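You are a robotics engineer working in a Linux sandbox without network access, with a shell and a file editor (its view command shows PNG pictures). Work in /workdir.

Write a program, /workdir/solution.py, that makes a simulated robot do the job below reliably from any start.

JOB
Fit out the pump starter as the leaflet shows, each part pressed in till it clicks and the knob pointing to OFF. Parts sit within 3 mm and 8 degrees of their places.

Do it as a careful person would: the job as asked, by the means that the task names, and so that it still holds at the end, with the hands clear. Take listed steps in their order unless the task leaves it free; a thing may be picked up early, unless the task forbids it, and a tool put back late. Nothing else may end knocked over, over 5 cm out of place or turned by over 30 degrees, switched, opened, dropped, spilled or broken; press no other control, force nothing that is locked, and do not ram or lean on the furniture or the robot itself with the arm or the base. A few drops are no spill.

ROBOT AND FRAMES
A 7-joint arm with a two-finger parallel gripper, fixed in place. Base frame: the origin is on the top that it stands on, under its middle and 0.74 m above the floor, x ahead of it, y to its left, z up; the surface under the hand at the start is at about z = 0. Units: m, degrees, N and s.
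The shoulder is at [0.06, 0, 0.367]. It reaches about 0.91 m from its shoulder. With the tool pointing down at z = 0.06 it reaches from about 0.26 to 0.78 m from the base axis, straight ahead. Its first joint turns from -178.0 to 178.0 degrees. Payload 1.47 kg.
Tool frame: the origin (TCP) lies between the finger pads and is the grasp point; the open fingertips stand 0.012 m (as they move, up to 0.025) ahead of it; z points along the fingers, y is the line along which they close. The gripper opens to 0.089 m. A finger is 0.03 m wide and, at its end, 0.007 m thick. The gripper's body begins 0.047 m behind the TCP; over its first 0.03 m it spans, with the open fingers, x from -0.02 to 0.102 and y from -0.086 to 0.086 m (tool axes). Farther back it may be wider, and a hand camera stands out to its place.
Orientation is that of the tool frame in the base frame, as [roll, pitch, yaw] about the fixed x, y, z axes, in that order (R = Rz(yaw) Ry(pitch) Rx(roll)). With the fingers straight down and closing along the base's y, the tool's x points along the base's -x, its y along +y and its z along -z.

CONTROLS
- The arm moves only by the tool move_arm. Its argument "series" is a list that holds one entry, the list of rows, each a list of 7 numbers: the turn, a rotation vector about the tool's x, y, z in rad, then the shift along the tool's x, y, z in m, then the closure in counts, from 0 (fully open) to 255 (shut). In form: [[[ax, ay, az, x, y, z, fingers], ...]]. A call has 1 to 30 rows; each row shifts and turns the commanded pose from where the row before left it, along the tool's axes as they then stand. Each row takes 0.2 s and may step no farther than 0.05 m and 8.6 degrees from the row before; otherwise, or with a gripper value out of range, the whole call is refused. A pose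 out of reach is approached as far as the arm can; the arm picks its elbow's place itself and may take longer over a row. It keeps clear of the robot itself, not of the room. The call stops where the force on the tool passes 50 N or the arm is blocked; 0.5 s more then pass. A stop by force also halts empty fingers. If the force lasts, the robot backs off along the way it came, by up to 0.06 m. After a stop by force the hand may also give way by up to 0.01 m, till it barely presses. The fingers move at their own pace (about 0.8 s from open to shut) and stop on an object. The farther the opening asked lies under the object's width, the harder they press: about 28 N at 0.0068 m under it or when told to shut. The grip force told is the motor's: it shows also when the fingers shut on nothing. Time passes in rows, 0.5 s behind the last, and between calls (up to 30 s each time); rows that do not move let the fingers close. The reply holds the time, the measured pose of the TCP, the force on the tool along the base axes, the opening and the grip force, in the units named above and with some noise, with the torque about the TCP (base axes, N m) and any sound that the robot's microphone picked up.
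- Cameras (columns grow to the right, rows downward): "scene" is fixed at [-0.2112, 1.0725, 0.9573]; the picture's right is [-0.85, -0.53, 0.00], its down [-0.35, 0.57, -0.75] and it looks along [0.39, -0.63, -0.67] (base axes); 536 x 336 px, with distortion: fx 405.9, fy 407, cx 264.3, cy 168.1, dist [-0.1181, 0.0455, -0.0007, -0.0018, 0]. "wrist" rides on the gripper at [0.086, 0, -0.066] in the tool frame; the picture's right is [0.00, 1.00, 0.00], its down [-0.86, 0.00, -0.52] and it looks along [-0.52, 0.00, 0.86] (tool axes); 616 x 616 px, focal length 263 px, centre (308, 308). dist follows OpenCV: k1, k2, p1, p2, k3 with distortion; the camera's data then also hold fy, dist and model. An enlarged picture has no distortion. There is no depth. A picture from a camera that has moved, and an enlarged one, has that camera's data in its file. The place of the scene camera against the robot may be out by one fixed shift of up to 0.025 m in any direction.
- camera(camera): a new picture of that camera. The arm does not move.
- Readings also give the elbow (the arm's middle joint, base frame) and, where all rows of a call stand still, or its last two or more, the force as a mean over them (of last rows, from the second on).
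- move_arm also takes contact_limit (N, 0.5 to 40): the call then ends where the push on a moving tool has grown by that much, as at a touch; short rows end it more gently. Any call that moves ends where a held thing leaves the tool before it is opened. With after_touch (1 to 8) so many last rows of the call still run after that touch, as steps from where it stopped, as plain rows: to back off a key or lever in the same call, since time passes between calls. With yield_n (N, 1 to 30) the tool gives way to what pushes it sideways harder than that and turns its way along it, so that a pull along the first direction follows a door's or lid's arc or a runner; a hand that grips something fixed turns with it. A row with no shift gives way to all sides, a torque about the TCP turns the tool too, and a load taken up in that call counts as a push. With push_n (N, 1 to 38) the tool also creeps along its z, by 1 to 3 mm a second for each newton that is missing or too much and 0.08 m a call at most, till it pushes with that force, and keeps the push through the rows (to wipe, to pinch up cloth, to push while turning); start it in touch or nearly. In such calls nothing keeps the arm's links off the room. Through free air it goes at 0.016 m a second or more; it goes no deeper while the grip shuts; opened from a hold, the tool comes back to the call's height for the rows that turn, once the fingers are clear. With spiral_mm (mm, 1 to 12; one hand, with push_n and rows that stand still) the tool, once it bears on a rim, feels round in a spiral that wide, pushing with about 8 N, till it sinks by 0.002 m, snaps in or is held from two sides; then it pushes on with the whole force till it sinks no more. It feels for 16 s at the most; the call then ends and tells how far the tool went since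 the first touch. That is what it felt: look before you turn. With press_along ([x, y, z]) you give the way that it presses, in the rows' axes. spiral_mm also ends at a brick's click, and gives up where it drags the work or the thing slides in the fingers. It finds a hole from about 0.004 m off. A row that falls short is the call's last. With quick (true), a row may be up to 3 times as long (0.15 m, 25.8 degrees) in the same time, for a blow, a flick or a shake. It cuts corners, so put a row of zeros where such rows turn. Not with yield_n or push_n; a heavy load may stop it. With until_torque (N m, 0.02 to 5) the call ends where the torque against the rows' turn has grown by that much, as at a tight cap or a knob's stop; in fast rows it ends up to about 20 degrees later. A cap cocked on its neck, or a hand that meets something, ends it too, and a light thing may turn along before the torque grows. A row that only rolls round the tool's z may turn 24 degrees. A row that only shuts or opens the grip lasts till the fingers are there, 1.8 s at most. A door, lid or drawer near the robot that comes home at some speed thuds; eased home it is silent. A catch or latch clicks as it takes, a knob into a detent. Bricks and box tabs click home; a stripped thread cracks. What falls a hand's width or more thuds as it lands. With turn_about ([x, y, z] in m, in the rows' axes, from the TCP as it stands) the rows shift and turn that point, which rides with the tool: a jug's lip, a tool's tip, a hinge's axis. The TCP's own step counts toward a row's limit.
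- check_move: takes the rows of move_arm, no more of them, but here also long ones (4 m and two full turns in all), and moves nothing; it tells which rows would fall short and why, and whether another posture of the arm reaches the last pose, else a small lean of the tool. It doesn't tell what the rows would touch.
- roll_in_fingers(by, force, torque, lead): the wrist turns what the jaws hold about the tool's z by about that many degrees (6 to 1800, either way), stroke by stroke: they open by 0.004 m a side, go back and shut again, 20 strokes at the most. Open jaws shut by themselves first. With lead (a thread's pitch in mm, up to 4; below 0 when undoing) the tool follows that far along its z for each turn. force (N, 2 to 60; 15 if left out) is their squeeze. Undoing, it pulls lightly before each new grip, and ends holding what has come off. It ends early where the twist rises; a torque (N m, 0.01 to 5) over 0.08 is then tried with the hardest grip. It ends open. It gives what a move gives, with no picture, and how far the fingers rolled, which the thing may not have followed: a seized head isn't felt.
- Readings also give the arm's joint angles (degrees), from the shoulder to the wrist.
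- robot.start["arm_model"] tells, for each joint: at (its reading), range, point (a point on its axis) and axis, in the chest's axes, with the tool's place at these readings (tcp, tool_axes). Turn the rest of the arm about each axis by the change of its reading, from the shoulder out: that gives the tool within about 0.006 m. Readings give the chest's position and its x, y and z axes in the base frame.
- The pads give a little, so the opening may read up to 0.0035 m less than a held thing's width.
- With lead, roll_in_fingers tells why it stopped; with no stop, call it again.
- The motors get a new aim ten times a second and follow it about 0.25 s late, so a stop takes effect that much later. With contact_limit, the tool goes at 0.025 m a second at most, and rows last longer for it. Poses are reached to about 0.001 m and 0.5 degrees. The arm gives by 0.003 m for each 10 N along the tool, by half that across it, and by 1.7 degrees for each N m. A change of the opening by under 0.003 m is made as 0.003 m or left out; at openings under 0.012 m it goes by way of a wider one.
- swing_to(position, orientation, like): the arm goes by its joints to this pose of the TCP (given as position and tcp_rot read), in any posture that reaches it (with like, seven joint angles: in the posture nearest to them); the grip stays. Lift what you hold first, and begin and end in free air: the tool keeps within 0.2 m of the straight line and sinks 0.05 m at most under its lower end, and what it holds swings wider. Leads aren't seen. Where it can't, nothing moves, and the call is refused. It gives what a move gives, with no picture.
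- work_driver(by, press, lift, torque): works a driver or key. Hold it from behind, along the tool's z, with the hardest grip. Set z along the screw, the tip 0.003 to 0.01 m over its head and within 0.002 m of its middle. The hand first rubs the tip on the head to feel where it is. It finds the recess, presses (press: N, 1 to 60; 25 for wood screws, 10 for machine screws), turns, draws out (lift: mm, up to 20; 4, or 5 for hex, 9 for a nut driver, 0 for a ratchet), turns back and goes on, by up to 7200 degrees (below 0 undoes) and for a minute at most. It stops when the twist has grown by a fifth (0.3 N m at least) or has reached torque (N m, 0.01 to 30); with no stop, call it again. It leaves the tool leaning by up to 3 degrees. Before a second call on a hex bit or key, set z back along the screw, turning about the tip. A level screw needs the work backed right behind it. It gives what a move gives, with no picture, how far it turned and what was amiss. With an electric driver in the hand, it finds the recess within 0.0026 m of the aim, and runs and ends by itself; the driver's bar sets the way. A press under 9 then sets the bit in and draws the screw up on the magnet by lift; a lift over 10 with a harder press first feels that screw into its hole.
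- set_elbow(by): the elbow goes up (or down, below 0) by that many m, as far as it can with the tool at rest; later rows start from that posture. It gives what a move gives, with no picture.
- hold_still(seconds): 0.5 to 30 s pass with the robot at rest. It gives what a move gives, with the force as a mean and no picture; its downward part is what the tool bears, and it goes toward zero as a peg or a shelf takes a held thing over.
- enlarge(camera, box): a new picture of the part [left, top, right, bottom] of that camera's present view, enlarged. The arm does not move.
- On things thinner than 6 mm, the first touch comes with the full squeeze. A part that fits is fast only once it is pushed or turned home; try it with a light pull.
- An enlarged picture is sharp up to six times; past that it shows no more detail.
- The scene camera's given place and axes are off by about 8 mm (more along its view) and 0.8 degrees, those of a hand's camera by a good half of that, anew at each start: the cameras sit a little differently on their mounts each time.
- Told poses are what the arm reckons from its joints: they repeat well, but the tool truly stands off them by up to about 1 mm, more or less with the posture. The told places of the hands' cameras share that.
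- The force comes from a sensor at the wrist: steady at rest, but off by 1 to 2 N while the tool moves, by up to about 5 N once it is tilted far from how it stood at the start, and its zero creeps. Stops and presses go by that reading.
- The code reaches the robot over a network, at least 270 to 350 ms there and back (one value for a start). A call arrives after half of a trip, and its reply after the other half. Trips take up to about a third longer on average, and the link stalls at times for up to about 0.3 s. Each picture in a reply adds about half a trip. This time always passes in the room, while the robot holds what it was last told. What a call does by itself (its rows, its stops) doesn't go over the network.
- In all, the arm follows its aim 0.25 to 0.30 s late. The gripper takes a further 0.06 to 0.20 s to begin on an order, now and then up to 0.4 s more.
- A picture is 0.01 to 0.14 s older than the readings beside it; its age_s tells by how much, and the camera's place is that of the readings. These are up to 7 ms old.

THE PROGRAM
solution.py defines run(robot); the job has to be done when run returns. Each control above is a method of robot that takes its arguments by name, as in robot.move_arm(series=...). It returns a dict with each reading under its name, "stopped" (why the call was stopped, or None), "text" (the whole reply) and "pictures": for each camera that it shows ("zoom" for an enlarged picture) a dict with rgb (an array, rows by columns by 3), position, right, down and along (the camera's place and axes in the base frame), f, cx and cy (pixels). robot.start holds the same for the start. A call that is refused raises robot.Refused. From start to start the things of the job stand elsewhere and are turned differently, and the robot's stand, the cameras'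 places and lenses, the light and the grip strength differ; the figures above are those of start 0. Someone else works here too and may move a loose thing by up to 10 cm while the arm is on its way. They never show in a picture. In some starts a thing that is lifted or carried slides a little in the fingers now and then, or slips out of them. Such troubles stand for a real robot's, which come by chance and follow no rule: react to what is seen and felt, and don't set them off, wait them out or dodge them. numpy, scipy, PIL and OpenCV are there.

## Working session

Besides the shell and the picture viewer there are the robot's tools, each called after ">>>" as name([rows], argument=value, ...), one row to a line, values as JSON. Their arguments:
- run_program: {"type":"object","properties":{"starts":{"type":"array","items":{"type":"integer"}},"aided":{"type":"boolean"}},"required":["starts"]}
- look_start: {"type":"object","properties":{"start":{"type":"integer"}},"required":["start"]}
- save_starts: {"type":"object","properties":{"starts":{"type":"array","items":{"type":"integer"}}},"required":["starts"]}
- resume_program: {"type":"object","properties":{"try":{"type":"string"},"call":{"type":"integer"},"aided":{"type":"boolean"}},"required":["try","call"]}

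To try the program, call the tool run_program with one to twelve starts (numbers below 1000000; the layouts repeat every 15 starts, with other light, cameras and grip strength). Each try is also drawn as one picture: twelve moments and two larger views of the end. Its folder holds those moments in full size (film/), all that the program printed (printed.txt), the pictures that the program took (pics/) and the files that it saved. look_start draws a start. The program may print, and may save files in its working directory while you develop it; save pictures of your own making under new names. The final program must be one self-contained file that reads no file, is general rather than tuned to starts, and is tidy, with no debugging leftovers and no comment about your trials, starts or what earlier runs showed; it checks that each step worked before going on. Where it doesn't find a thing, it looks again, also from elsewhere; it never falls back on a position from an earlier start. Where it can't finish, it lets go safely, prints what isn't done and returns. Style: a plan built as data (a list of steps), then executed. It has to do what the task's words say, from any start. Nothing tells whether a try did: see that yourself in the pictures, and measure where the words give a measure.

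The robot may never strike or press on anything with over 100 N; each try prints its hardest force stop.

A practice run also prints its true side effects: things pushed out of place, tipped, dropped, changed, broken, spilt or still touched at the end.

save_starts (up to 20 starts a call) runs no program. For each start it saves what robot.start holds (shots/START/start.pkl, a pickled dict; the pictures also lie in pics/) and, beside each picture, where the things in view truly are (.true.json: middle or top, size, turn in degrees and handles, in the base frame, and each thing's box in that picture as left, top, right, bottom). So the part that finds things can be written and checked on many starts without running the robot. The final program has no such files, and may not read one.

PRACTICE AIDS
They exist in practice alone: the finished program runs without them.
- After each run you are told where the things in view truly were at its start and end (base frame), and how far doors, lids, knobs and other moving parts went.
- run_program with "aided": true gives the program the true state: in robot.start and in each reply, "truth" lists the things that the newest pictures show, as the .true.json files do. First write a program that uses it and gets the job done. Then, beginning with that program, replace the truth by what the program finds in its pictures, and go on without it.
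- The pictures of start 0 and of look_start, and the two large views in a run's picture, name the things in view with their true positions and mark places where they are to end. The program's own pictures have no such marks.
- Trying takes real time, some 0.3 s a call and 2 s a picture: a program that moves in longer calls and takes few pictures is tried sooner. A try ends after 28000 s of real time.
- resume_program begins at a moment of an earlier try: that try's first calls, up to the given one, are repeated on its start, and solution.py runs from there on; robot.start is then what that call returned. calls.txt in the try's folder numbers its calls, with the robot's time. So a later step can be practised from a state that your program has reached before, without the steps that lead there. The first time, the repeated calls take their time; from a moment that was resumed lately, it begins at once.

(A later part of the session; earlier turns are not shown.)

```bash
cd /workdir; cat src/a_head.py src/b_shapes.py src/c_things.py
```

```text
"""Fit out the pump starter as its leaflet shows.

The hand camera is calibrated on the starter's base, and every thing is found by fitting a
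model of its shape to pictures. A part that lies on its side is stood up on a free spot of the
bench, taken from above, looked at in the fingers and pressed home. The cover and the knob follow.
"""
import copy
import itertools
import math
from dataclasses import dataclass, field

import cv2
import numpy as np
from scipy import ndimage, optimize
from scipy.spatial import ConvexHull
from scipy.spatial.transform import Rotation

MM = 1e-3
X, Y, Z = np.eye(3)


# ---------------------------------------------------------------------------------------------
# Poses (4 x 4 matrices)
# ---------------------------------------------------------------------------------------------

def unit(v):
    return v / max(np.linalg.norm(v), 1e-12)


def turn_by(rotvec):
    return cv2.Rodrigues(np.asarray(rotvec, float))[0]


def turn_of(rot):
    return Rotation.from_matrix(rot).as_rotvec()


def turn(axis, degrees):
    return turn_by(np.asarray(axis, float) * math.radians(degrees))


def pose(place=(0, 0, 0), rot=np.eye(3)):
    out = np.eye(4)
    out[:3, :3], out[:3, 3] = rot, place
    return out


def inverse(frame):
    return pose(-frame[:3, :3].T @ frame[:3, 3], frame[:3, :3].T)


def carry(frame, points):
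    return np.asarray(points, float) @ frame[:3, :3].T + frame[:3, 3]


def shifted(frame, by):
    return pose(frame[:3, 3] + by, frame[:3, :3])


def raised(frame, by):
    return shifted(frame, by * Z)


def nudged(frame, step):
    """The pose shifted by step[:3] and turned by step[3:] about its own origin."""
    return pose(frame[:3, 3] + step[:3], turn_by(step[3:]) @ frame[:3, :3])


def step_between(a, b):
    return np.r_[b[:3, 3] - a[:3, 3], turn_of(b[:3, :3] @ a[:3, :3].T)]


def gap_between(a, b):
    """Distance (m) and angle (degrees) between two poses."""
    step = step_between(a, b)
    return np.linalg.norm(step[:3]), math.degrees(np.linalg.norm(step[3:]))


def heading(v):
    return math.degrees(math.atan2(v[1], v[0]))


def angle_between(a, b):
    return math.degrees(math.acos(np.clip(unit(a) @ unit(b), -1, 1)))


def spread(shift_mm, turn_degrees):
    """Standard deviations of a pose: three shifts and three turns."""
    return np.r_[np.broadcast_to(shift_mm, 3) * MM, np.radians(np.broadcast_to(turn_degrees, 3))]


# ---------------------------------------------------------------------------------------------
# Shapes (given in mm, kept in m)
# ---------------------------------------------------------------------------------------------

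class Solid:
    """A convex piece of a thing."""

    def __init__(self, points_mm, paint=None, outlined=True, turned=False):
        hull = ConvexHull(np.asarray(points_mm, float) * MM)
        self.paint, self.outlined, self.turned = paint, outlined, turned
        self.corners = hull.points[hull.vertices]
        _, first = np.unique(hull.equations.round(6), axis=0, return_index=True)
        self.planes = hull.equations[first]
        face, side = np.nonzero(hull.neighbors > np.arange(len(hull.neighbors))[:, None])
        normals = np.stack([hull.equations[face, :3], hull.equations[hull.neighbors[face, side], :3]], 1)
        ends = np.stack([hull.simplices[face, (side + 1) % 3], hull.simplices[face, (side + 2) % 3]], 1)
        bent = (normals[:, 0] * normals[:, 1]).sum(1) < 0.9999
        self.edges, self.edge_normals = hull.points[ends[bent]], normals[bent]

    def outline(self, eye):
        facing = (self.edge_normals * (eye - self.edges[:, :1])).sum(2) > 0
        return self.edges[facing[:, 0] != facing[:, 1]]

    def hides(self, points, eye, grow=-0.15 * MM):
        """Which points have this solid between themselves and the eye."""
        near = points @ self.planes[:, :3].T + self.planes[:, 3] - grow
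        far = eye @ self.planes[:, :3].T + self.planes[:, 3] - grow
        cut = near / np.where(np.abs(near - far) < 1e-12, 1e-12, near - far)
        enter = np.where(near > 0, np.where(far < 0, cut, 2), 0).max(1)
        leave = np.where((far > 0) & (near <= 0), cut, 1).min(1)
        return enter < leave


def block(size, z, paint=None, at=(0, 0), rounding=0, outlined=True):
    """A box of that size in x and y between the two heights z, with rounded edges if asked."""
    half = np.array([size[0], size[1], z[1] - z[0]]) / 2 - rounding
    bulge = [rounding * unit(np.array(v)) for v in itertools.product((0, 1.0), repeat=3) if any(v)]
    middle = np.array([*at, (z[0] + z[1]) / 2])
    points = [middle + (half + b) * s for s in itertools.product((-1, 1), repeat=3) for b in bulge]
    return Solid(np.unique(points, axis=0), paint, outlined)


def circle(diameter, z, at=(0, 0), sides=32):
    a = np.linspace(0, 2 * np.pi, sides, endpoint=False)
    return np.c_[at[0] + diameter / 2 * np.cos(a), at[1] + diameter / 2 * np.sin(a), np.full(sides, z)]


def rectangle(size, z, at=(0, 0)):
    return np.array([[at[0] + sx * size[0] / 2, at[1] + sy * size[1] / 2, z]
                     for sx, sy in ((-1, -1), (1, -1), (1, 1), (-1, 1))])


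def lathe(profile, paint=None, at=(0, 0), sides=32):
    """A turned piece from its (diameter, height) pairs."""
    return Solid(np.vstack([circle(d, z, at, sides) for d, z in profile]), paint, turned=True)


class Shape:
    """Solids, and lines on them where the colour changes: (closed polygon, the way it faces)."""

    def __init__(self, solids, lines=()):
        self.solids = solids
        self.lines = [(np.stack([p, np.roll(p, -1, 0)], 1) * MM, facing) for p, facing in lines]
        self.corners = np.vstack([s.corners for s in solids])
        self.low, self.high = self.corners.min(0), self.corners.max(0)
        self.middle = (self.low + self.high) / 2
        self.radius = np.linalg.norm(self.corners - self.middle, axis=1).max()

    def contour(self, eye, spacing):
        """Points on the edges that the eye sees, and the edges' directions there."""
        edges = [s.outline(eye) for s in self.solids if s.outlined]
        edges += [e for e, facing in self.lines if facing is None or unit(eye - e[0, 0]) @ facing > 0.2]
        edges = np.concatenate(edges)
        along = edges[:, 1] - edges[:, 0]
        length = np.linalg.norm(along, axis=1)
        run = np.cumsum(length)
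        marks = np.arange(spacing / 2, run[-1], spacing)
        k = np.searchsorted(run, marks)
        points = edges[k, 1] - along[k] * ((run[k] - marks) / length[k])[:, None]
        seen = ~self.hides(points, eye)
        return points[seen], (along[k] / length[k, None])[seen]

    def hides(self, points, eye, grow=-0.15 * MM):
        return np.any([s.hides(points, eye, grow) for s in self.solids], axis=0)


# ---------------------------------------------------------------------------------------------
# The starter and its parts. In the starter's frame x runs towards the switch, y towards the
# row of capacitors. A part's origin lies under its middle when it stands as it is fitted.
# ---------------------------------------------------------------------------------------------

CUPS = {"black": ((-84, 36), 43, 30), "silver": ((-28, 36), 35, 28)}  # place, diameter, height
RELAY_AT, TRIP_AT, SHAFT_AT = (25, 36), (81, 36), (91, -32)
RELAY_PINS = [(x, y) for x in (-9, 9) for y in (-6, 6)]
TRIP_PINS = [(-10, -7), (10, -7), (0, 8)]
LINKS_AT = {"red": (-17, -31), "yellow": (17, -31), "blue": (51, -31)}
FUSES_AT = [(-94, -31), (-58, -31)]
OFF_LABEL, ON_LABEL = ((22, 11), (91, 2)), ((18, 11), (59, -32))  # size, place on the cover


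def starter_shape():
    solids = [block((240, 150), (0, 8)), block((25.5, 25.5), (8, 29.7), at=SHAFT_AT, rounding=1.5),
              lathe([(15.7, 30), (15.7, 35.7)], at=SHAFT_AT),
              lathe([(6, 35), (6, 79), (4, 80)], at=SHAFT_AT, sides=16)]
    solids += [block((3, 142), (8, 20), at=(x, 0), outlined=False) for x in (-114.5, 114.5)]
    solids += [block((232, 3), (8, 20), at=(0, y), outlined=False) for y in (-69.5, 69.5)]
    solids += [lathe([(d - 0.2, 8.5), (d - 0.2, top)], at=at) for at, d, top in CUPS.values()]
    solids += [block(size, z, at=(x, 0), outlined=False)
               for x in (-132, 132) for size, z in (((22, 23), (0, 4)), ((9, 9), (4, 7)))]
    lines = []
    for at, pins, hole in ((RELAY_AT, RELAY_PINS, 5.5), (TRIP_AT, TRIP_PINS, 5.2)):
        solids.append(block((36, 30), (8, 22), at=at, outlined=False))
        lines += [(rectangle((36, 30), 22, at), Z)] + [(circle(hole, 22, np.add(at, p)), Z) for p in pins]
    for at in LINKS_AT.values():
        solids.append(block((18.8, 31.8), (9, 22), at=at))
        lines.append((rectangle((11.5, 24.5), 22, at), Z))
    for x, y in FUSES_AT:
        solids.append(block((22, 60), (8, 12.4), at=(x, y)))
        solids += [block((1.5, 8.6), (13, 26), at=(x + a, y + b)) for a in (-8.45, 8.45) for b in (-20, 20)]
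        solids += [block((14, 3), (12, 21), at=(x, y + b), outlined=False) for b in (-28, 28)]
    return Shape(solids, lines)


def pins_at(places):
    return [lathe([(3, 0), (5, 1), (5, 10)], "gold", at, sides=10) for at in places]


def can_shape(diameter, height, paint):
    return Shape([lathe([(diameter - 3, 0), (diameter, 1.5), (diameter, height - 1.5), (diameter - 3, height)],
                        paint)])


def link_shape(paint):
    foot = np.vstack([rectangle((8.9, 21.9), 0), rectangle((11.1, 24.1), 1.1), rectangle((11.1, 24.1), 10)])
    return Shape([block((14.2, 30), (10, 28), paint, rounding=1.5), Solid(foot, "black")])


def fuse_shape():
    caps = [lathe([(14, 15.9 * s), (14, 25 * s), (13, 25.5 * s)], "white", sides=24) for s in (-1, 1)]
    cuts = ((-15.9, -2.7, "white"), (-2.7, 2.7, "green"), (2.7, 15.9, "white"))
    return Shape(caps + [lathe([(13.55, a), (13.55, b)], paint, sides=24) for a, b, paint in cuts])


STARTER = starter_shape()
RELAY = Shape([block((29, 22), (15, 44), "orange", rounding=1.2), block((29.6, 23), (10, 15), "black", rounding=0.4),
               *pins_at(RELAY_PINS)])
TRIP = Shape([block((32, 26), (10, 37), "green", rounding=1.3), lathe([(9, 37), (9, 42)], "red", (0, 5), sides=20),
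              *pins_at(TRIP_PINS)])
KNOB = Shape([lathe([(26, 0), (26, 15), (24, 16)], "black", sides=28),
              block((6, 8), (10, 16), "black", (0, 14), rounding=1), block((2.2, 17), (16, 16.2), "white", (0, 8.5))])
COVER = Shape([block((240, 150), (0, 63)), block((69, 15), (62, 80), rounding=1.5)],
              [(rectangle((228, 138), 63), Z), (circle(24, 63.2, SHAFT_AT), Z), (circle(10, 63.2, SHAFT_AT), Z)]
              + [(rectangle(size, 63.1, at), Z) for size, at in (OFF_LABEL, ON_LABEL)])
LEAFLET, LEAFLET_SLOPE = Shape([block((424, 330), (-10, 0), at=(0, 163))]), turn(X, 54)
WALL, WALL_BEHIND_LEAFLET = Shape([block((3000, 400), (0, 2000), at=(0, 200))]), 0.19
STAND = Shape([block((280, 380), (65, 100), at=(0, 60)), lathe([(150, 100), (150, 440)], at=(60, 0)),
               lathe([(150, 0), (150, 65)], at=(0, 0)), lathe([(80, 100), (80, 1400)], at=(-110, 210))])


UPRIGHT, UPSIDE_DOWN, ON_BACK, ON_FRONT = np.eye(3), turn(X, 180), turn(X, 90), turn(X, -90)
ON_LEFT, ON_RIGHT = turn(Y, -90), turn(Y, 90)
HALF_TURNS = [np.eye(3), turn(Z, 180)]
ANY_TURN = [turn(Z, a) for a in range(0, 360, 15)]


@dataclass(eq=False)
class Kind:
    shape: Shape
    paint: str  # the colour it is spotted by
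    patch: tuple  # least and most area of that colour, mm^2
    rests: list  # the ways it can lie on the bench
    grips: dict  # axis that the jaws close along -> (width, low and high corner of what they bear on)
    alike: list  # the turns that leave it looking the same
    travel: float  # from first meeting its socket to home, mm
    tips: float  # how far above its origin the fingertips stay when it goes in, mm
    closing: np.ndarray = None  # the way that the jaws best close when it goes in
    up: np.ndarray = field(default_factory=lambda: Z)  # its axis that points up when it is fitted
    twists: tuple = (0,)  # turns of a grip about that axis (degrees) that hold it as well
    headroom: float = 25  # how far above its socket it is brought along, mm
    straddle: float = 0.0  # the opening at which the fingertips press on it
    round: bool = False
    lettered: bool = False  # only the lettering tells its top from its foot

    def dislike(self, closing):
        return 0 if self.closing is None else 1 - abs(self.closing @ closing)


def body_grips(size, z, axes=(0, 1)):
    corners = np.array([[-size[0] / 2, -size[1] / 2, z[0]], [size[0] / 2, size[1] / 2, z[1]]]) * MM
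    return {axis: ((corners[1] - corners[0])[axis], *corners) for axis in axes}


def round_grips(diameter, z):
    across = (diameter * MM, *np.array([[-1, -1, z[0]], [1, 1, z[1]]]) * MM)
    return {0: across, 1: across, **body_grips((0.7 * diameter, 0.7 * diameter), z, (2,))}


def can_kind(diameter, height, paint, patch, travel):
    return Kind(can_shape(diameter, height, paint), paint, patch, [ON_BACK, UPRIGHT],
                round_grips(diameter, (0, height)), ANY_TURN, travel, travel + 7, round=True, lettered=True)


def link_kind(paint):
    return Kind(link_shape(paint), paint, (200, 1300), [ON_RIGHT, UPRIGHT, UPSIDE_DOWN, ON_BACK],
                body_grips((14, 30), (10, 28), (0, 1)) | body_grips((11, 22), (0, 28), (2,)), HALF_TURNS, 10, 14, X)


BLACK_CAN = can_kind(36, 56, "black", (850, 4600), 18)
SILVER_CAN = can_kind(28, 50, "white", (520, 3200), 16)
RELAY_KIND = Kind(RELAY, "orange", (350, 2400), [ON_BACK, UPRIGHT, UPSIDE_DOWN, ON_LEFT],
                  body_grips((29, 22), (15, 44)) | body_grips((21, 15), (0, 44), (2,)), HALF_TURNS, 10, 19, Y)
TRIP_KIND = Kind(TRIP, "green", (500, 2600), [ON_BACK, ON_FRONT, UPRIGHT, UPSIDE_DOWN, ON_LEFT, ON_RIGHT],
                 body_grips((32, 26), (10, 37)), [np.eye(3)], 10, 16, Y, straddle=16 * MM)
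FUSE_KIND = Kind(fuse_shape(), "green", (20, 260), [ON_BACK], round_grips(14, (-25.5, 25.5)),
                 [np.eye(3), turn(Y, 180)], 10, -4.2, X, up=Y, round=True)
KNOB_KIND = Kind(KNOB, "black", (380, 1400), [UPRIGHT, UPSIDE_DOWN, ON_BACK, ON_LEFT, ON_RIGHT],
                 {0: round_grips(26, (0, 16))[0], **body_grips((18, 18), (0, 16), (2,))}, [np.eye(3)], 8, 3.5,
                 twists=(0, -20, 20, -40, 40))
COVER_KIND = Kind(COVER, "grey", (0, 0), [UPRIGHT], body_grips((69, 15), (63, 80), (1,)), [np.eye(3)], 7, 66,
                  headroom=93)


@dataclass(eq=False)
class Part:
    name: str
    kind: Kind
    seat: np.ndarray  # its pose in the starter's frame when it is home
    frame: np.ndarray = None  # its pose when last seen
    in_socket: bool = False
    clicked: bool = False
    fitted: bool = False


def seat_at(at, z, rot=np.eye(3)):
    return pose(np.array([*at, z]) * MM, rot)


def leaflet_parts():
    """The parts in the leaflet's order. At its seat the knob points along y, to the OFF label."""
    return [Part("start capacitor", BLACK_CAN, seat_at(CUPS["black"][0], 12)),
            Part("run capacitor", SILVER_CAN, seat_at(CUPS["silver"][0], 12)),
            Part("relay", RELAY_KIND, seat_at(RELAY_AT, 12)),
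            Part("overload trip", TRIP_KIND, seat_at(TRIP_AT, 12)),
            Part("first fuse", FUSE_KIND, seat_at(FUSES_AT[0], 20, ON_BACK)),
            Part("second fuse", FUSE_KIND, seat_at(FUSES_AT[1], 20, ON_BACK)),
            *[Part(f"{paint} link plug", link_kind(paint), seat_at(LINKS_AT[paint], 12))
              for paint in ("blue", "yellow", "red")],
            Part("cover", COVER_KIND, seat_at((0, 0), 14)),
            Part("knob", KNOB_KIND, seat_at(SHAFT_AT, 77))]
```

```bash
cd /workdir; cat src/d_view.py src/e_find.py
```

```text
# ---------------------------------------------------------------------------------------------
# Pictures and the fitting of shapes to their edges
# ---------------------------------------------------------------------------------------------

class View:
    """A picture with its camera. Screens are (shape, pose) pairs that stand in the way."""

    def __init__(self, picture, mount=np.zeros(6), screens=()):
        self.rgb = np.ascontiguousarray(picture["rgb"])
        self.f = picture["f"]
        self.centre = np.array([picture["cx"], picture["cy"]]) - 0.5
        if picture.get("dist") is not None:
            plain = np.array([[self.f, 0, self.centre[0]], [0, self.f, self.centre[1]], [0, 0, 1]])
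            lens = plain.copy()
            lens[1, 1] = picture.get("fy", self.f)
            self.rgb = cv2.undistort(self.rgb, lens, np.array(picture["dist"], float), None, plain)
        axes = np.column_stack([picture[k] for k in ("right", "down", "along")])
        self.told = pose(picture["position"], Rotation.from_matrix(axes).as_matrix())
        self.size = np.array(self.rgb.shape[1::-1])
        self.screens = list(screens)
        self.remount(mount)
        light = np.log(cv2.GaussianBlur(self.rgb.astype(np.float32), (0, 0), 0.7) + 25)
        self.tones = light @ np.float32([[0.33, 0.9, -0.45], [0.34, -0.9, -0.45], [0.33, 0, 0.9]])

    def remount(self, mount):
        """Correct the told camera pose by a step in the camera's own axes."""
        self.frame = self.told @ pose(mount[:3], turn_by(mount[3:]))
        self.eye = self.frame[:3, 3]

    def project(self, points):
        local = (points - self.eye) @ self.frame[:3, :3]
        return local[..., :2] / np.maximum(local[..., 2:], 1e-3) * self.f + self.centre

    def on_level(self, pixels, z):
        """Where the rays of these pixels meet the level plane at height z."""
        flat = (np.asarray(pixels, float) - self.centre) / self.f
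        rays = np.concatenate([flat, np.ones_like(flat[..., :1])], -1) @ self.frame[:3, :3].T
        return self.eye + rays * (z - self.eye[2]) / np.minimum(rays[..., 2:], -1e-3)

    def scale_at(self, point):
        """Pixels per metre."""
        return self.f / max((point - self.eye) @ self.frame[:3, 2], 0.02)

    def holds(self, pixels, border=0):
        return ((pixels >= border) & (pixels <= self.size - 1 - border)).all(-1)

    def fill(self, mask, solid, frame, value=1):
        """Paint a solid's silhouette into a mask of the picture's size."""
        corners = carry(frame, solid.corners)
        ahead = (corners - self.eye) @ self.frame[:3, 2] > 0.015
        if not ahead.all():
            edges = carry(frame, solid.edges)
            a, b = ((edges - self.eye) @ self.frame[:3, 2] - 0.015).T
            cut = a * b < 0
            crossings = edges[cut, 0] + (edges[cut, 1] - edges[cut, 0]) * (a[cut] / (a - b)[cut])[:, None]
            corners = np.vstack([corners[ahead], crossings])
        if len(corners) > 2:
            hull = cv2.convexHull(self.project(corners).astype(np.float32))
            cv2.fillConvexPoly(mask, (hull * 8).round().astype(np.int32), value, shift=3)

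    def silhouettes(self, things):
        mask = np.zeros(self.rgb.shape[:2], np.uint8)
        for shape, frame in things:
            for solid in shape.solids:
                self.fill(mask, solid, frame)
        return mask

    def cropped(self, point, half_width, scale):
        """A small square view round a point, with that many pixels per metre there."""
        zoom, side = scale / self.scale_at(point), int(2 * half_width * scale)
        corner = self.project(point) * zoom - (side - 1) / 2
        warp = np.c_[zoom * np.eye(2), -corner]
        crop = copy.copy(self)
        crop.rgb = cv2.warpAffine(cv2.GaussianBlur(self.rgb, (0, 0), max(0.4 / zoom, 0.3)), warp, (side, side))
        crop.f, crop.centre, crop.size = self.f * zoom, self.centre * zoom - corner, np.array([side, side])
        crop.tones = None
        return crop

    def screened(self, points):
        hidden = np.zeros(len(points), bool)
        for shape, frame in self.screens:
            back = inverse(frame)
            hidden |= shape.hides(carry(back, points), carry(back, self.eye), grow=0.8 * MM)
        return hidden


class EdgeMatch:
    """The steps of colour that a view shows across a shape's expected contour."""
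    CHOICES = 3

    def __init__(self, view, shape, frame, reach):
        scale = view.scale_at(carry(frame, shape.middle))
        spacing = max(3 / scale, shape.radius / 32)
        points, along = shape.contour(carry(inverse(frame), view.eye), spacing)
        world = carry(frame, points)
        pixels = view.project(world)
        tangent = view.project(carry(frame, points + along * 1e-4)) - pixels
        speed = np.linalg.norm(tangent, axis=1)
        keep = view.holds(pixels, 4) & (speed > 0.2e-4 * scale) & ~view.screened(world)
        self.view, self.scale, self.points, self.pixels = view, scale, points[keep], pixels[keep]
        self.seen = keep.mean() if len(keep) else 0
        tangent = tangent[keep] / speed[keep, None]
        self.normals = tangent[:, ::-1] * [1, -1]
        self.offsets = self.strength = np.zeros((0, self.CHOICES))
        if keep.any():
            self.scan(tangent, max(3, int(reach * scale + 1)))

    def scan(self, tangent, half):
        across = np.arange(-half - 2, half + 3)
        grid = (self.pixels[:, None, None] + self.normals[:, None, None] * across[:, None]
                + tangent[:, None, None] * np.array([-1.5, 0, 1.5])[:, None, None]).astype(np.float32)
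        strips = cv2.remap(self.view.tones, grid.reshape(len(grid), -1, 2), None, cv2.INTER_LINEAR,
                           borderMode=cv2.BORDER_REPLICATE).reshape(len(grid), 3, -1, 3).mean(1)
        slope = np.linalg.norm(strips[:, 2:] - strips[:, :-2], axis=2)
        before, here, after = slope[:, :-2], slope[:, 1:-1], slope[:, 2:]
        peaks = np.where((here > before) & (here >= after) & (here > 0.035), here, 0)
        place = across[2:-2] + 0.5 * (after - before) / np.maximum(2 * here - before - after, 1e-6)
        best = np.argsort(-peaks, axis=1)[:, :self.CHOICES]
        self.offsets = np.take_along_axis(place, best, 1)
        peaks = np.take_along_axis(peaks, best, 1)
        self.strength = np.minimum(peaks / 0.12, 1) * peaks / np.maximum(peaks[:, :1], 1e-6)

    def moved(self, frame):
        """How far the contour has moved across itself at this pose, in pixels."""
        return ((self.view.project(carry(frame, self.points)) - self.pixels) * self.normals).sum(1)

    def misses(self, frame, tolerance):
        """For each point: the way to its likeliest step (m) and the trust in that step."""
        ways = (self.offsets - self.moved(frame)[:, None]) / self.scale
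        trust = self.strength / (1 + (ways / max(tolerance, 0.7 / self.scale)) ** 2) ** 2
        k = trust.argmax(1)[:, None]
        return np.take_along_axis(ways, k, 1)[:, 0], np.take_along_axis(trust, k, 1)[:, 0]

    def slopes(self, frame):
        """How the contour moves (m) with a step of the thing, and with a step of the camera."""
        camera = self.view.frame[:3, :3]
        world = carry(frame, self.points)
        local = (world - self.view.eye) @ camera
        pull = np.c_[self.normals, -(self.normals * local[:, :2]).sum(1) / local[:, 2]]
        pull *= self.view.f / self.scale / local[:, 2:]
        outer = pull @ camera.T
        return np.c_[outer, np.cross(world - frame[:3, 3], outer)], -np.c_[pull, np.cross(local, pull)]


@dataclass
class Fit:
    frame: np.ndarray
    agreement: float  # the share of the visible contour that lies on an edge of the pictures
    seen: float  # the share of the contour that is in view
    mount: np.ndarray = None


EDGE_NOISE = 0.5 * MM


def fit_edges(shape, frame, views, leeway, reaches_mm=(5, 2.5, 1.2, 0.7), expected=None, axes=np.eye(3),
              mount=None):
    """Move the shape till its contour lies on the views' edges.

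    leeway is how far the pose may lie from the expected one, along the given axes. Given a mount,
    the correction of the camera's place on the hand is fitted too.
    """
    expected = frame if expected is None else expected
    n = 6 if mount is None else 12
    basis = np.eye(12)
    basis[:3, :3] = basis[3:6, 3:6] = axes
    stiffness = (basis @ np.diag(1 / np.r_[leeway, spread(6, 0.6)] ** 2) @ basis.T)[:n, :n]
    for reach in np.array(reaches_mm) * MM:
        matches = [EdgeMatch(view, shape, frame, reach) for view in views]
        for tolerance in reach * np.array([1, 0.7, 0.5, 0.35, 0.3]):
            off = np.r_[step_between(expected, frame), () if mount is None else mount]
            normal, pull = stiffness.copy(), -stiffness @ off
            for match in matches:
                ways, trust = match.misses(frame, tolerance)
                slopes = np.hstack(match.slopes(frame))[:, :n]
                weight = trust / (EDGE_NOISE ** 2 + (1.5 / match.scale) ** 2)
                normal += slopes.T @ (slopes * weight[:, None])
                pull += slopes.T @ (ways * weight)
            step = np.linalg.solve(normal, pull)
            frame = nudged(frame, step[:6])
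            if mount is not None:
                mount = mount + step[6:]
                for view in views:
                    view.remount(mount)
    on_edge = []
    for match in matches:
        ways, trust = match.misses(frame, 0.5 * MM)
        on_edge.append((np.abs(ways) < 0.25 * MM + 0.7 / match.scale) & (trust > 0.1))
    on_edge = np.concatenate(on_edge)
    return Fit(frame, on_edge.mean() if len(on_edge) > 15 else 0.0, max(m.seen for m in matches), mount)


# ---------------------------------------------------------------------------------------------
# Finding things by their colours, which are judged against the bench's own
# ---------------------------------------------------------------------------------------------

ON_BENCH = spread([6, 6, 0.7], [0.7, 0.7, 12])
PAINT_WEIGHTS = {"gold": 2.0, "red": 2.0}
UNSEEN = 0.7  # what a point that is out of view counts for


def ramp(value, low, high):
    return np.clip((value - low) / (high - low), 0, 1)


def log_colour(rgb):
    return np.log(rgb.astype(np.float32) + 8)


def bench_colour(rgb, guess=None):
    """The bench's colour in a picture: near the guess, or else the warmest widespread tint."""
    light = log_colour(cv2.blur(rgb, (3, 3))[::2, ::2]).reshape(-1, 3)
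    light = light[(light.mean(1) > math.log(70)) & (light.max(1) < math.log(258))]
    if len(light) < 50:
        return guess
    tint = light - light.mean(1, keepdims=True)
    if guess is None:
        order = np.argsort(tint[:, 0] - tint[:, 2])
        guess = np.median(light[order[int(0.7 * len(order)):int(0.95 * len(order))]], 0)
    colour = guess
    for _ in range(2):
        near = np.linalg.norm(tint - (colour - colour.mean()), axis=1) < 0.05
        if near.mean() < 0.04:
            break
        colour = np.median(light[near], 0)
    return colour


def paint_maps(rgb, bench):
    """For each paint, how much each pixel looks like it (0 to 1)."""
    light = log_colour(rgb) - bench.astype(np.float32)
    rg, gb = light[..., 0] - light[..., 1], light[..., 1] - light[..., 2]
    warmth, bright = rg + gb, light.mean(-1)
    dull = ramp(np.abs(rg - gb), 0.26, 0.16) * ramp(warmth, -0.65, -0.5)
    grey = dull * ramp(warmth, -0.09, -0.17)
    valid = rgb.any(-1)
    maps = {
        "red": ramp(rg, 0.2, 0.35) * ramp(rg - 1.6 * gb, 0, 0.15),
        "orange": ramp(warmth, 0.13, 0.25) * ramp(rg - 0.2 * gb, -0.03, 0.04) * ramp(rg - 1.6 * gb, 0.15, 0),
        "yellow": ramp(gb, 0.17, 0.3) * ramp(rg - 0.2 * gb, 0.05, -0.03) * ramp(rg, -0.35, -0.22),
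        "gold": ramp(gb, 0.12, 0.25) * ramp(rg - 0.45 * gb, 0.05, -0.03) * ramp(rg, -0.35, -0.2),
        "green": ramp(gb - rg, 0.18, 0.34) * ramp(rg, -0.17, -0.28),
        "blue": ramp(gb, -0.22, -0.35) * ramp(warmth, -0.5, -0.65),
        "grey": grey,
        "white": np.maximum(grey * ramp(bright, -0.3, -0.05),
                            dull * ramp(bright - 2 * warmth, 0.4, 0.55) * ramp(bright, 0.1, 0.2)),
        "black": np.maximum(grey * ramp(bright, 0.05, -0.2),
                            dull * ramp(bright + 4 * warmth, -0.9, -1.3) * ramp(bright, -0.4, -0.7)),
        "bench": ramp(np.abs(warmth), 0.17, 0.1) * ramp(np.abs(rg - gb), 0.2, 0.12) * ramp(bright, -1.3, -0.9)
        * ramp(bright, 0.42, 0.3),
    }
    return {name: (m * valid).astype(np.float32) for name, m in maps.items()}


class Grid:
    """A level raster over the arm's reach; rows run along y, columns along x."""
    CORNER, SIZE = np.array([-0.3, -0.85]), np.array([1.35, 1.7])

    def __init__(self, pitch):
        self.pitch = pitch
        self.shape = tuple((self.SIZE[::-1] / pitch).astype(int))
        self.xy = np.moveaxis(np.indices(self.shape)[::-1], 0, -1) * pitch + self.CORNER

    def cells(self, xy):
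        index = np.round((np.asarray(xy)[..., :2] - self.CORNER) / self.pitch).astype(int)
        return np.clip(index[..., 1], 0, self.shape[0] - 1), np.clip(index[..., 0], 0, self.shape[1] - 1)

    def rectify(self, view, z, hidden=()):
        """The view as if all it shows lay at height z; black where it shows nothing of that level."""
        rgb = np.maximum(view.rgb, 1) * (view.silhouettes([*view.screens, *hidden]) == 0)[..., None]
        points = np.dstack([self.xy, np.full(self.shape, z)])
        pixels = view.project(points).astype(np.float32)
        steep = view.eye[2] - z > 0.42 * np.linalg.norm(points - view.eye, axis=2)
        whole = cv2.remap(rgb.any(2).astype(np.float32), pixels, None, cv2.INTER_LINEAR) > 0.99
        return cv2.remap(rgb, pixels, None, cv2.INTER_LINEAR) * (steep & whole)[..., None]


def best_placement(maps, grid, pattern, headings):
    """Where a pattern of (map, weight, points in mm) matches the maps best: (score, pose)."""
    rows, columns = np.nonzero(sum(maps[name] for name, _, _ in pattern) > 0)
    if not len(rows):
        return 0.0, np.eye(4)
    window = np.s_[rows.min():rows.max() + 1, columns.min():columns.max() + 1]
    height, width = grid.xy[window].shape[:2]
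    pad = int(max(np.linalg.norm(points, axis=1).max() for _, _, points in pattern) * MM / grid.pitch) + 2
    padded = {name: np.pad(maps[name][window], pad) for name, _, _ in pattern}
    best = (-np.inf, None)
    for a in headings:
        rot, total = turn(Z, a), np.zeros((height, width), np.float32)
        for name, weight, points in pattern:
            for dx, dy in np.round(np.array(points) @ rot[:2, :2].T * MM / grid.pitch).astype(int) + pad:
                cv2.scaleAdd(padded[name][dy:dy + height, dx:dx + width], weight / len(points), total, total)
        if total.max() > best[0]:
            cell = np.unravel_index(total.argmax(), total.shape)
            best = (float(total.max()), pose([*grid.xy[window][cell], 0], rot))
    return best


def ring_points(size, count):
    corners = rectangle(size, 0)[:, :2]
    return np.vstack([np.linspace(a, b, count, endpoint=False) for a, b in zip(corners, np.roll(corners, -1, 0))])


def spot_starter(view, bench):
    """The starter's rough pose, from the pattern of its sockets."""
    grid = Grid(3 * MM)
    maps = paint_maps(grid.rectify(view, 0.02), bench)
    maps = {name: cv2.GaussianBlur(m, (0, 0), 1) for name, m in maps.items()}
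    pattern = [(paint, 0.2, [np.add(at, d) for d in ((-7, 0), (7, 0), (0, -13), (0, 13))])
               for paint, at in LINKS_AT.items()]
    pattern += [("green", 0.15, ring_points((20, 16), 1) + TRIP_AT),
                ("black", 0.15, [np.add(at, (0, d)) for at, _, _ in CUPS.values() for d in (-14, 14)] + FUSES_AT),
                ("grey", 0.1, ring_points((200, 120), 3))]
    return best_placement(maps, grid, pattern, range(0, 360, 4))


def spot_cover(view, bench, hidden):
    """The cover's rough pose, from its grey frame and handle and its two labels."""
    grid = Grid(2.5 * MM)
    rgb = grid.rectify(view, 0.063, hidden)
    maps = paint_maps(rgb, bench)
    light = log_colour(rgb).mean(2)
    spots = cv2.morphologyEx(light, cv2.MORPH_TOPHAT, np.ones((9, 9))) * (maps["white"] > 0.3)
    maps["label"] = cv2.dilate(ramp(spots, 0.1, 0.3), np.ones((3, 3)))
    maps["frame"] = cv2.dilate(maps["grey"], np.ones((2, 2)))
    maps = {name: cv2.GaussianBlur(maps[name], (0, 0), 0.8) for name in ("label", "frame", "bench")}
    pattern = [("frame", 0.5, ring_points((234, 144), 6)), ("bench", 0.25, ring_points((256, 166), 4)),
               ("label", 0.25, [np.add(at, (d, 0)) for _, at in (OFF_LABEL, ON_LABEL) for d in (-6, 6)])]
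    return best_placement(maps, grid, pattern, range(0, 360, 3))


def spot_leaflet(view, bench, starter):
    """The leaflet's pose behind the starter: its paper begins along a line on the bench."""
    maps = paint_maps(view.rgb, bench)
    seen = view.silhouettes(view.screens) == 0
    paper, wood = (cv2.blur(np.where(seen, maps[name], np.float32(UNSEEN)), (3, 3)) for name in ("white", "bench"))
    foot = np.linspace(-0.2, 0.2, 15)
    inside = [(x, 0.006, 0) for x in foot] + [(x, y, 0) for x in (-0.204, 0.204) for y in (0.03, 0.06, 0.09)]
    outside = [(x, y, 0) for x in (-0.22, 0.22) for y in (0, 0.02, 0.04)]
    inside = np.array(inside) @ LEAFLET_SLOPE.T
    outside = np.vstack([np.array(outside) @ LEAFLET_SLOPE.T, [(x, -0.008, 0) for x in foot]])
    offsets = np.array([(x, y, 0) for x in np.arange(-0.25, 0.25, 0.005) for y in np.arange(0.08, 0.36, 0.004)])
    places = carry(starter, offsets)
    best = (-np.inf, None)
    for a in np.arange(-30, 30.1, 1.5):
        rot = starter[:3, :3] @ turn(Z, a)
        score = sum(cv2.remap(m, view.project(places[:, None] + points @ rot.T).astype(np.float32), None,
                              cv2.INTER_LINEAR, borderValue=UNSEEN).mean(1) / 2
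                    for m, points in ((paper, inside), (wood, outside)))
        if score.max() > best[0]:
            best = (float(score.max()), pose(places[score.argmax()], rot))
    return best


def backdrop(leaflet):
    """The leaflet and the wall behind it, which need not be quite square to it."""
    return [(LEAFLET, leaflet @ pose(rot=LEAFLET_SLOPE))] + [
        (WALL, leaflet @ pose([0, WALL_BEHIND_LEAFLET, 0], turn(Z, a))) for a in (-6, 6)]


def patches_of(kind, maps, grid):
    """The places of the patches of colour that could be a part of this kind, likeliest first."""
    mask = (maps[kind.paint] > 0.5).astype(np.uint8)
    if kind.paint in ("black", "white"):
        mask = cv2.morphologyEx(mask, cv2.MORPH_CLOSE, np.ones((3, 3)))
        mask = cv2.morphologyEx(mask, cv2.MORPH_OPEN, np.ones((5, 5)))
    _, _, stats, middles = cv2.connectedComponentsWithStats(mask)
    areas = stats[:, cv2.CC_STAT_AREA] * (grid.pitch / MM) ** 2
    lengths = stats[:, 2:4].max(1) * grid.pitch
    good = [k for k in range(1, len(areas))
            if kind.patch[0] < areas[k] < kind.patch[1] and lengths[k] < 3.2 * kind.shape.radius]
    good.sort(key=lambda k: abs(math.log(areas[k] ** 2 / kind.patch[0] / kind.patch[1])))
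    return [np.r_[middles[k] * grid.pitch + grid.CORNER, 0.015] for k in good]


class PaintMatch:
    """Compares drawings of a shape with the colours round a place in a view."""

    def __init__(self, view, shape, point, bench, scale=1000.0, search=0.02):
        self.shape, self.scale = shape, scale
        self.crop = view.cropped(point, shape.radius * 1.15 + search, scale)
        maps = paint_maps(self.crop.rgb, bench_colour(self.crop.rgb, bench))
        seen = self.crop.rgb.any(2) & (self.crop.silhouettes(view.screens) == 0)
        self.paints = sorted({s.paint for s in shape.solids})
        self.evidence = []
        for paint in self.paints:
            like = np.maximum(maps[paint], 0.5 * maps["grey"]) if len(self.paints) == 1 else maps[paint]
            weight = 1 if len(self.paints) == 1 or paint == shape.solids[0].paint else PAINT_WEIGHTS.get(paint, 1)
            self.evidence.append(((like * (weight + 0.5) - 0.5 - 0.3 * maps["bench"]) * seen).astype(np.float32))
        self.seen = seen

    def draw(self, frame):
        """The pieces are stacked along the shape's z, so they are painted from the far end."""
        eye = carry(inverse(frame), self.crop.eye)[2]
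        labels = np.zeros(self.seen.shape, np.uint8)
        for solid in sorted(self.shape.solids, key=lambda s: -np.abs(eye - np.clip(
                eye, s.corners[:, 2].min(), s.corners[:, 2].max()))):
            self.crop.fill(labels, solid, frame, self.paints.index(solid.paint) + 1)
        return labels

    def score(self, frame):
        """The area (mm^2) that agrees less the area that does not, and its share of the drawing."""
        labels = self.draw(frame)
        total = sum(float(e[labels == k + 1].sum()) for k, e in enumerate(self.evidence))
        return total / (self.scale * MM) ** 2, total / max(((labels > 0) & self.seen).sum(), 1)

    def slide(self, frame):
        """The best score that level shifts of this pose get, and the shifted pose."""
        labels = self.draw(frame)
        x, y, w, h = cv2.boundingRect(labels)
        if not w:
            return -np.inf, frame
        scores = sum(cv2.matchTemplate(e, (labels[y:y + h, x:x + w] == k + 1).astype(np.float32), cv2.TM_CCORR)
                     for k, e in enumerate(self.evidence))
        _, best, _, corner = cv2.minMaxLoc(scores)
        middle = carry(frame, self.shape.middle)
        moved = self.crop.on_level(self.crop.project(middle) + np.subtract(corner, (x, y)), middle[2])
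        return best / (self.scale * MM) ** 2, shifted(frame, moved - middle)


def resting(shape, rot, xy, level=0.0):
    """The pose in which the shape, turned so, lies on a level with its middle over xy."""
    return pose([*(xy[:2] - (rot @ shape.middle)[:2]), level - (shape.corners @ rot.T)[:, 2].min()], rot)


def lettering_up(kind, view, frame):
    """The pose of a capacitor, turned end for end if its lettering is at the lower end."""
    radius, height = kind.shape.high[0], kind.shape.high[2]
    eye = carry(inverse(frame), view.eye)
    around = math.atan2(eye[1], eye[0]) + np.radians(np.arange(-70, 71, 2))
    z = np.arange(0.08 * height, 0.92 * height, 0.4 * MM)
    skin = np.stack(np.broadcast_arrays(radius * np.cos(around)[:, None], radius * np.sin(around)[:, None], z), -1)
    world = carry(frame, skin)
    tones = cv2.remap(view.tones[..., 0], view.project(world).astype(np.float32), None, cv2.INTER_LINEAR)
    seen = ~view.screened(world.reshape(-1, 3)).reshape(tones.shape) & view.holds(view.project(world))
    strokes = ramp(np.abs(tones[:, 2:] - tones[:, :-2]), 0.05, 0.2) * (seen[:, 2:] & seen[:, :-2])
    lower, upper = (half.mean() for half in np.array_split(strokes, 2, axis=1))
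    return frame if upper >= lower else frame @ pose([0, 0, height], turn(Y, 180))


def find_part(kind, view, near, bench, level=0.0, leeway=ON_BENCH):
    """The pose of a part that rests near a place: its Fit and the share of colour that agrees."""
    match = PaintMatch(view, kind.shape, near, bench)
    tried = []
    for rest in kind.rests:
        symmetric = kind.round or (len(kind.alike) > 1 and abs(rest[2, 2]) > 0.9)
        headings = [0] if kind.round and abs(rest[2, 2]) > 0.9 else range(0, 180 if symmetric else 360, 10)
        tried += [match.slide(resting(kind.shape, turn(Z, a) @ rest, near, level)) for a in headings]
    tried.sort(key=lambda t: -t[0])
    starts = []
    for score, frame in tried:
        if len(starts) < 5 and score > 0.6 * tried[0][0] and all(gap_between(frame, f)[1] > 25 for f in starts):
            starts.append(frame)
    best = (-np.inf, None, 0.0)
    for frame in starts:
        fit = fit_edges(kind.shape, frame, [view], leeway, (3, 1.5, 0.8))
        area, share = match.score(fit.frame)
        merit = area * (0.5 + fit.agreement)
        if merit > best[0]:
            best = (merit, fit, share)
    _, fit, share = best
    if fit and kind.lettered:
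        fit.frame = lettering_up(kind, view, fit.frame)
    return fit, share
```

```bash
cd /workdir; cat src/f_arm.py; cat src/h_hand.py
```

```text
# ---------------------------------------------------------------------------------------------
# The arm's geometry
# ---------------------------------------------------------------------------------------------

DOWN = np.diag([-1.0, 1, -1])
SHOULDER = np.array([0.06, 0, 0.367])
OPENINGS = np.array([0, 8.1, 16, 26, 36.7, 46.8, 67.5, 88.8]) * MM
CLOSURES = [255, 230, 210, 180, 150, 120, 60, 0]
TIP_LEADS = np.array([24.6, 25, 25.2, 25.1, 24.5, 23.4, 19.2, 12]) * MM
PAD_HALF, PAD_LENGTH = 15 * MM, 42 * MM


def tip_lead(opening):
    """How far the fingertips stand ahead of the TCP."""
    return float(np.interp(opening, OPENINGS, TIP_LEADS))


def finger_shape(opening):
    side, tip = opening / MM / 2, tip_lead(opening) / MM
    sections = ((tip, 0, 7), (tip - 22, 0, 11), (tip - 42, 0, 18), (tip - 60, 0, 22))
    return Shape([Solid([(x, s * (side + y), z) for z, *ys in sections for y in ys for x in (-15, 15)])
                  for s in (-1, 1)] + [block((44, 2 * side + 90), (-70, tip - 56))])


def hand_balls(opening):
    """Balls (x, y, z, radius) that fill the hand, in the tool's frame; the fingers come first."""
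    side, tip = opening / MM / 2, tip_lead(opening) / MM
    balls = [(x * (15 - r), s * (side + r), tip - back, r)
             for back, r, across in ((2.5, 3.5, 5), (9, 4, 4), (17, 5, 3), (27, 6, 3), (38, 8, 2))
             for x in np.linspace(-1, 1, across) for s in (-1, 1)]
    balls += [(0, s * (side + out), z, r) for s in (-1, 1)
              for out, z, r in ((10, tip - 53, 14), (18, tip - 68, 15), (28, -68, 16))]
    balls += [(0, y, -68, 23) for y in (-32, 0, 32)] + [(0, y, -97, 32) for y in (-24, 24)]
    balls += [(0, y, -128, 38) for y in (-16, 16)] + [(-38, y, z, 20) for y in (-14, 14) for z in (-100, -120)]
    balls += [(86, 0, -66, 21), (68, 0, -88, 10), (52, 0, -104, 10), (0, 0, -165, 52), (0, 0, -205, 48)]
    return np.array(balls) * MM


FINGER_BALLS = 34


class Chain:
    """Forward and inverse kinematics, for many postures at a time."""

    def __init__(self, start):
        model, chest = start["arm_model"], np.array(start["chest position"])
        self.zero = np.radians(model["at"])
        self.points = np.array(model["point"]) + chest
        self.axes = np.array([unit(np.array(a)) for a in model["axis"]])
        self.tool = reply_pose(start)
        low, high = (np.array(model["range"]) + [4, -4]).T
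        self.low = np.radians(np.maximum(low, [-180, -60, -70, 12, -180, -180, -180]))
        self.high = np.radians(np.minimum(high, [180, 180, 70, 180, 180, 180, 180]))
        self.skews = np.array([np.cross(np.eye(3), a) for a in self.axes])

    def forward(self, q):
        """Tool poses, and each joint's point and axis."""
        n = len(q)
        rot, place = np.tile(np.eye(3), (n, 1, 1)), np.zeros((n, 3))
        points, axes = np.empty((n, 7, 3)), np.empty((n, 7, 3))
        for j, skew in enumerate(self.skews):
            points[:, j], axes[:, j] = rot @ self.points[j] + place, rot @ self.axes[j]
            a = (q[:, j] - self.zero[j])[:, None, None]
            rot = rot @ (np.eye(3) + np.sin(a) * skew + (1 - np.cos(a)) * (skew @ skew))
            place = points[:, j] - rot @ self.points[j]
        tools = np.tile(np.eye(4), (n, 1, 1))
        tools[:, :3, :3], tools[:, :3, 3] = rot @ self.tool[:3, :3], rot @ self.tool[:3, 3] + place
        return tools, points, axes

    def seeds(self, goals):
        """Elbow-up postures near the goals, with the last joint turned to suit."""
        wrist = goals[:, :3, 3] - 0.2 * goals[:, :3, 2] - SHOULDER
        far = np.hypot(wrist[:, 0], wrist[:, 1])
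        q = np.zeros((len(goals), 7))
        q[:, 0] = np.arctan2(wrist[:, 1], wrist[:, 0])
        q[:, 1] = np.interp(far, [0.2, 0.5, 0.7], [0.1, 0.6, 1.2])
        q[:, 3] = np.interp(far, [0.2, 0.5, 0.7], [2.5, 1.8, 0.9])
        q[:, 5] = np.pi - q[:, 1] - q[:, 3]
        tools = self.forward(q)[0]
        rest = tools[:, :3, :3].transpose(0, 2, 1) @ goals[:, :3, :3]
        q[:, 6] = np.arctan2(rest[:, 1, 0] - rest[:, 0, 1], rest[:, 0, 0] + rest[:, 1, 1])
        return q

    def solve(self, goals, q=None, rounds=40):
        """Postures for the goals, with the elbow kept up, and whether each reaches its goal."""
        goals = np.asarray(goals)
        q = np.clip(self.seeds(goals) if q is None else np.broadcast_to(q, (len(goals), 7)), self.low, self.high)
        for k in range(rounds + 1):
            tools, points, axes = self.forward(q)
            twist = Rotation.from_matrix(goals[:, :3, :3] @ tools[:, :3, :3].transpose(0, 2, 1)).as_rotvec()
            miss = np.c_[goals[:, :3, 3] - tools[:, :3, 3], 0.25 * twist]
            if k == rounds:
                return q, np.linalg.norm(miss, axis=1) < 0.7 * MM
            slopes = np.concatenate([np.cross(axes, tools[:, None, :3, 3] - points), 0.25 * axes], 2)
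            wish = np.zeros_like(q)
            if k < rounds - 8:
                wish[:, 2], wish[:, 4] = -0.4 * q[:, 2], -0.05 * q[:, 4]
            for _ in range(2):
                rest = miss - (wish[:, None] @ slopes)[:, 0]
                normal = slopes.transpose(0, 2, 1) @ slopes + 2e-4 * np.eye(6)
                step = wish + (slopes @ np.linalg.solve(normal, rest[..., None]))[..., 0]
                slopes = slopes * np.where(step > 0, q < self.high, q > self.low)[..., None]
            step *= 0.35 / np.maximum(np.abs(step).max(1, keepdims=True), 0.35)
            q = np.clip(q + step, self.low, self.high)

    def arm_balls(self, q):
        """Balls along the forearm and the wrist."""
        tools, points, _ = self.forward(q)
        elbow, wrist, last = points[:, 3], points[:, 5], points[:, 6]
        parts = [(elbow + t * (wrist - elbow), 0.075) for t in (0, 0.25, 0.5, 0.75, 1)]
        parts += [(last - 0.097 * tools[:, :3, 2], 0.058)]
        return np.stack([np.c_[p, np.full(len(q), r)] for p, r in parts], 1)


def reply_pose(reply):
    return pose(reply["position"], Rotation.from_euler("xyz", reply["tcp_rot"], degrees=True).as_matrix())


def tool_axes(closing, lean, up=Z):
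    """The tool closing along a level axis; a lean above 0 (degrees) raises the camera."""
    return turn(closing, lean) @ np.column_stack([np.cross(closing, -up), closing, -up])


# ---------------------------------------------------------------------------------------------
# The robot
# ---------------------------------------------------------------------------------------------

class Hand:
    """The robot's controls in terms of poses, with its latest readings.

    Rows count from the commanded pose, which is kept in aim; tool is the measured one.
    """
    GIVE = 0.5 * MM  # how far the aim is moved for each newton of sideways force

    def __init__(self, robot):
        self.robot, self.chain = robot, Chain(robot.start)
        self.closure, self.clicks = 0, 0
        self.mount, self.offset = np.zeros(6), np.zeros(3)
        self.note(robot.start)
        self.aim = self.tool
        self.lens = View(robot.start["pictures"]["wrist"])
        self.camera = inverse(self.tool) @ self.lens.told

    def note(self, reply):
        self.tool, self.posture = reply_pose(reply), np.radians(reply["joint angles"])
        self.opening, self.force = reply["gripper_width"], np.array(reply["force"])
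        self.stopped = reply["stopped"]
        self.clicks += any(line.startswith("heard") and ("snap" in line or "click" in line)
                           for line in reply["text"].lower().splitlines())

    def call(self, control, **arguments):
        self.note(getattr(self.robot, control)(**arguments))

    def run_rows(self, rows, **options):
        """Whether the rows ran to their end."""
        for k in range(0, len(rows), 30):
            self.call("move_arm", series=[[[*map(float, row), self.closure] for row in rows[k:k + 30]]], **options)
            if self.stopped:
                self.aim = self.tool
                return False
        return True

    def command(self, goal, pace, **options):
        """Take the aim straight to a pose in rows of that length; whether nothing stopped the tool."""
        far, angle = gap_between(self.aim, goal)
        count, step = int(max(far / pace, angle / 5)) + 1, step_between(self.aim, goal)
        poses = [nudged(self.aim, step * k / count) for k in range(count + 1)]
        steps = [inverse(a) @ b for a, b in zip(poses, poses[1:])]
        self.aim = goal
        return self.run_rows([[*turn_of(s[:3, :3]), *s[:3, 3]] for s in steps], **options)

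    def glide(self, goal, pace=0.015, **options):
        """A command that ends in free air, where the tool shows what the aim truly is."""
        done = self.command(goal, pace, **options)
        far, angle = gap_between(self.aim, self.tool)
        self.aim = nudged(self.aim, step_between(self.aim, self.tool) * (0.5 if far < 1.5 * MM and angle < 1 else 1))
        return done

    def settle(self, goal, within=0.4 * MM):
        """Go to a nearby pose and take out what is left of the way, as seen from above."""
        for k in range(4):
            if k:
                self.glide(raised(goal, 2.5 * MM), 0.005)
            self.glide(goal, 0.005)
            if np.linalg.norm((self.tool - goal)[:2, 3]) < within and gap_between(self.tool, goal)[1] < 0.6:
                return

    def push(self, depth, force):
        """Press on by a step, giving way to the sideways share of the force on the tool."""
        sideways = unit(force[:2]) * np.clip(np.linalg.norm(force[:2]) - 0.6, 0, 6)
        return self.command(shifted(self.aim, [*self.GIVE * sideways, -depth]), 0.005)

    def relax(self):
        """Stop pressing: take the aim back to where the tool is."""
        self.command(self.tool, 0.005)

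    def swing(self, posture):
        """Go by the joints to a posture, in legs short enough to keep to the planned path."""
        count = int(np.abs(posture - self.posture).max() / math.radians(50)) + 1
        legs = np.linspace(self.posture, posture, count + 1)[1:]
        for q, tool in zip(legs, self.chain.forward(legs)[0]):
            try:
                self.call("swing_to", position=tool[:3, 3].tolist(), like=np.degrees(q).tolist(),
                          orientation=Rotation.from_matrix(tool[:3, :3]).as_euler("xyz", degrees=True).tolist())
                self.aim = self.tool
            except self.robot.Refused:
                self.glide(tool, 0.03)
            if self.stopped or gap_between(self.tool, tool)[0] > 0.02:
                raise Setback(f"the arm stopped on its way ({self.stopped})")

    def set_fingers(self, opening):
        self.closure = int(round(np.interp(opening, OPENINGS, CLOSURES)))
        self.run_rows([np.zeros(6)])

    def lens_at(self, tool):
        """A view for working out what the hand camera would see with the tool there."""
        self.lens.told = tool @ self.camera
        self.lens.remount(self.mount)
        return self.lens

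    def look(self, point=None, half_width=0.0, screens=()):
        """The hand camera's view, enlarged round a point if one is given."""
        if point is None:
            picture = self.robot.camera(camera="wrist")["pictures"]["wrist"]
        else:
            lens = self.lens_at(self.tool)
            half = int(np.clip(half_width * lens.scale_at(point), 52, lens.size.min() / 2))
            u, v = np.clip(lens.project(point), half, lens.size - half).astype(int).tolist()
            box = [u - half, v - half, u + half, v + half]
            picture = self.robot.enlarge(camera="wrist", box=box)["pictures"]["zoom"]
        view = View({**picture, "position": picture["position"] - self.offset}, self.mount)
        view.tool = view.told @ inverse(self.camera)
        view.screens = [(finger_shape(self.opening), view.tool), *screens]
        return view

    def reconcile(self, tools, views):
        """Find the fixed shift between the told places of the camera and those of the tool."""
        slopes = np.vstack([np.c_[tool[:3, :3], np.eye(3)] for tool in tools] + [0.2 * np.eye(6)[3:]])
        misses = [(view.told - tool @ self.camera)[:3, 3] for tool, view in zip(tools, views)]
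        step = np.linalg.lstsq(slopes, np.r_[np.ravel(misses), 0, 0, 0], rcond=None)[0]
        self.camera, self.offset = shifted(self.camera, step[:3]), self.offset + step[3:]
        for view in views:
            view.told = shifted(view.told, -step[3:])
```

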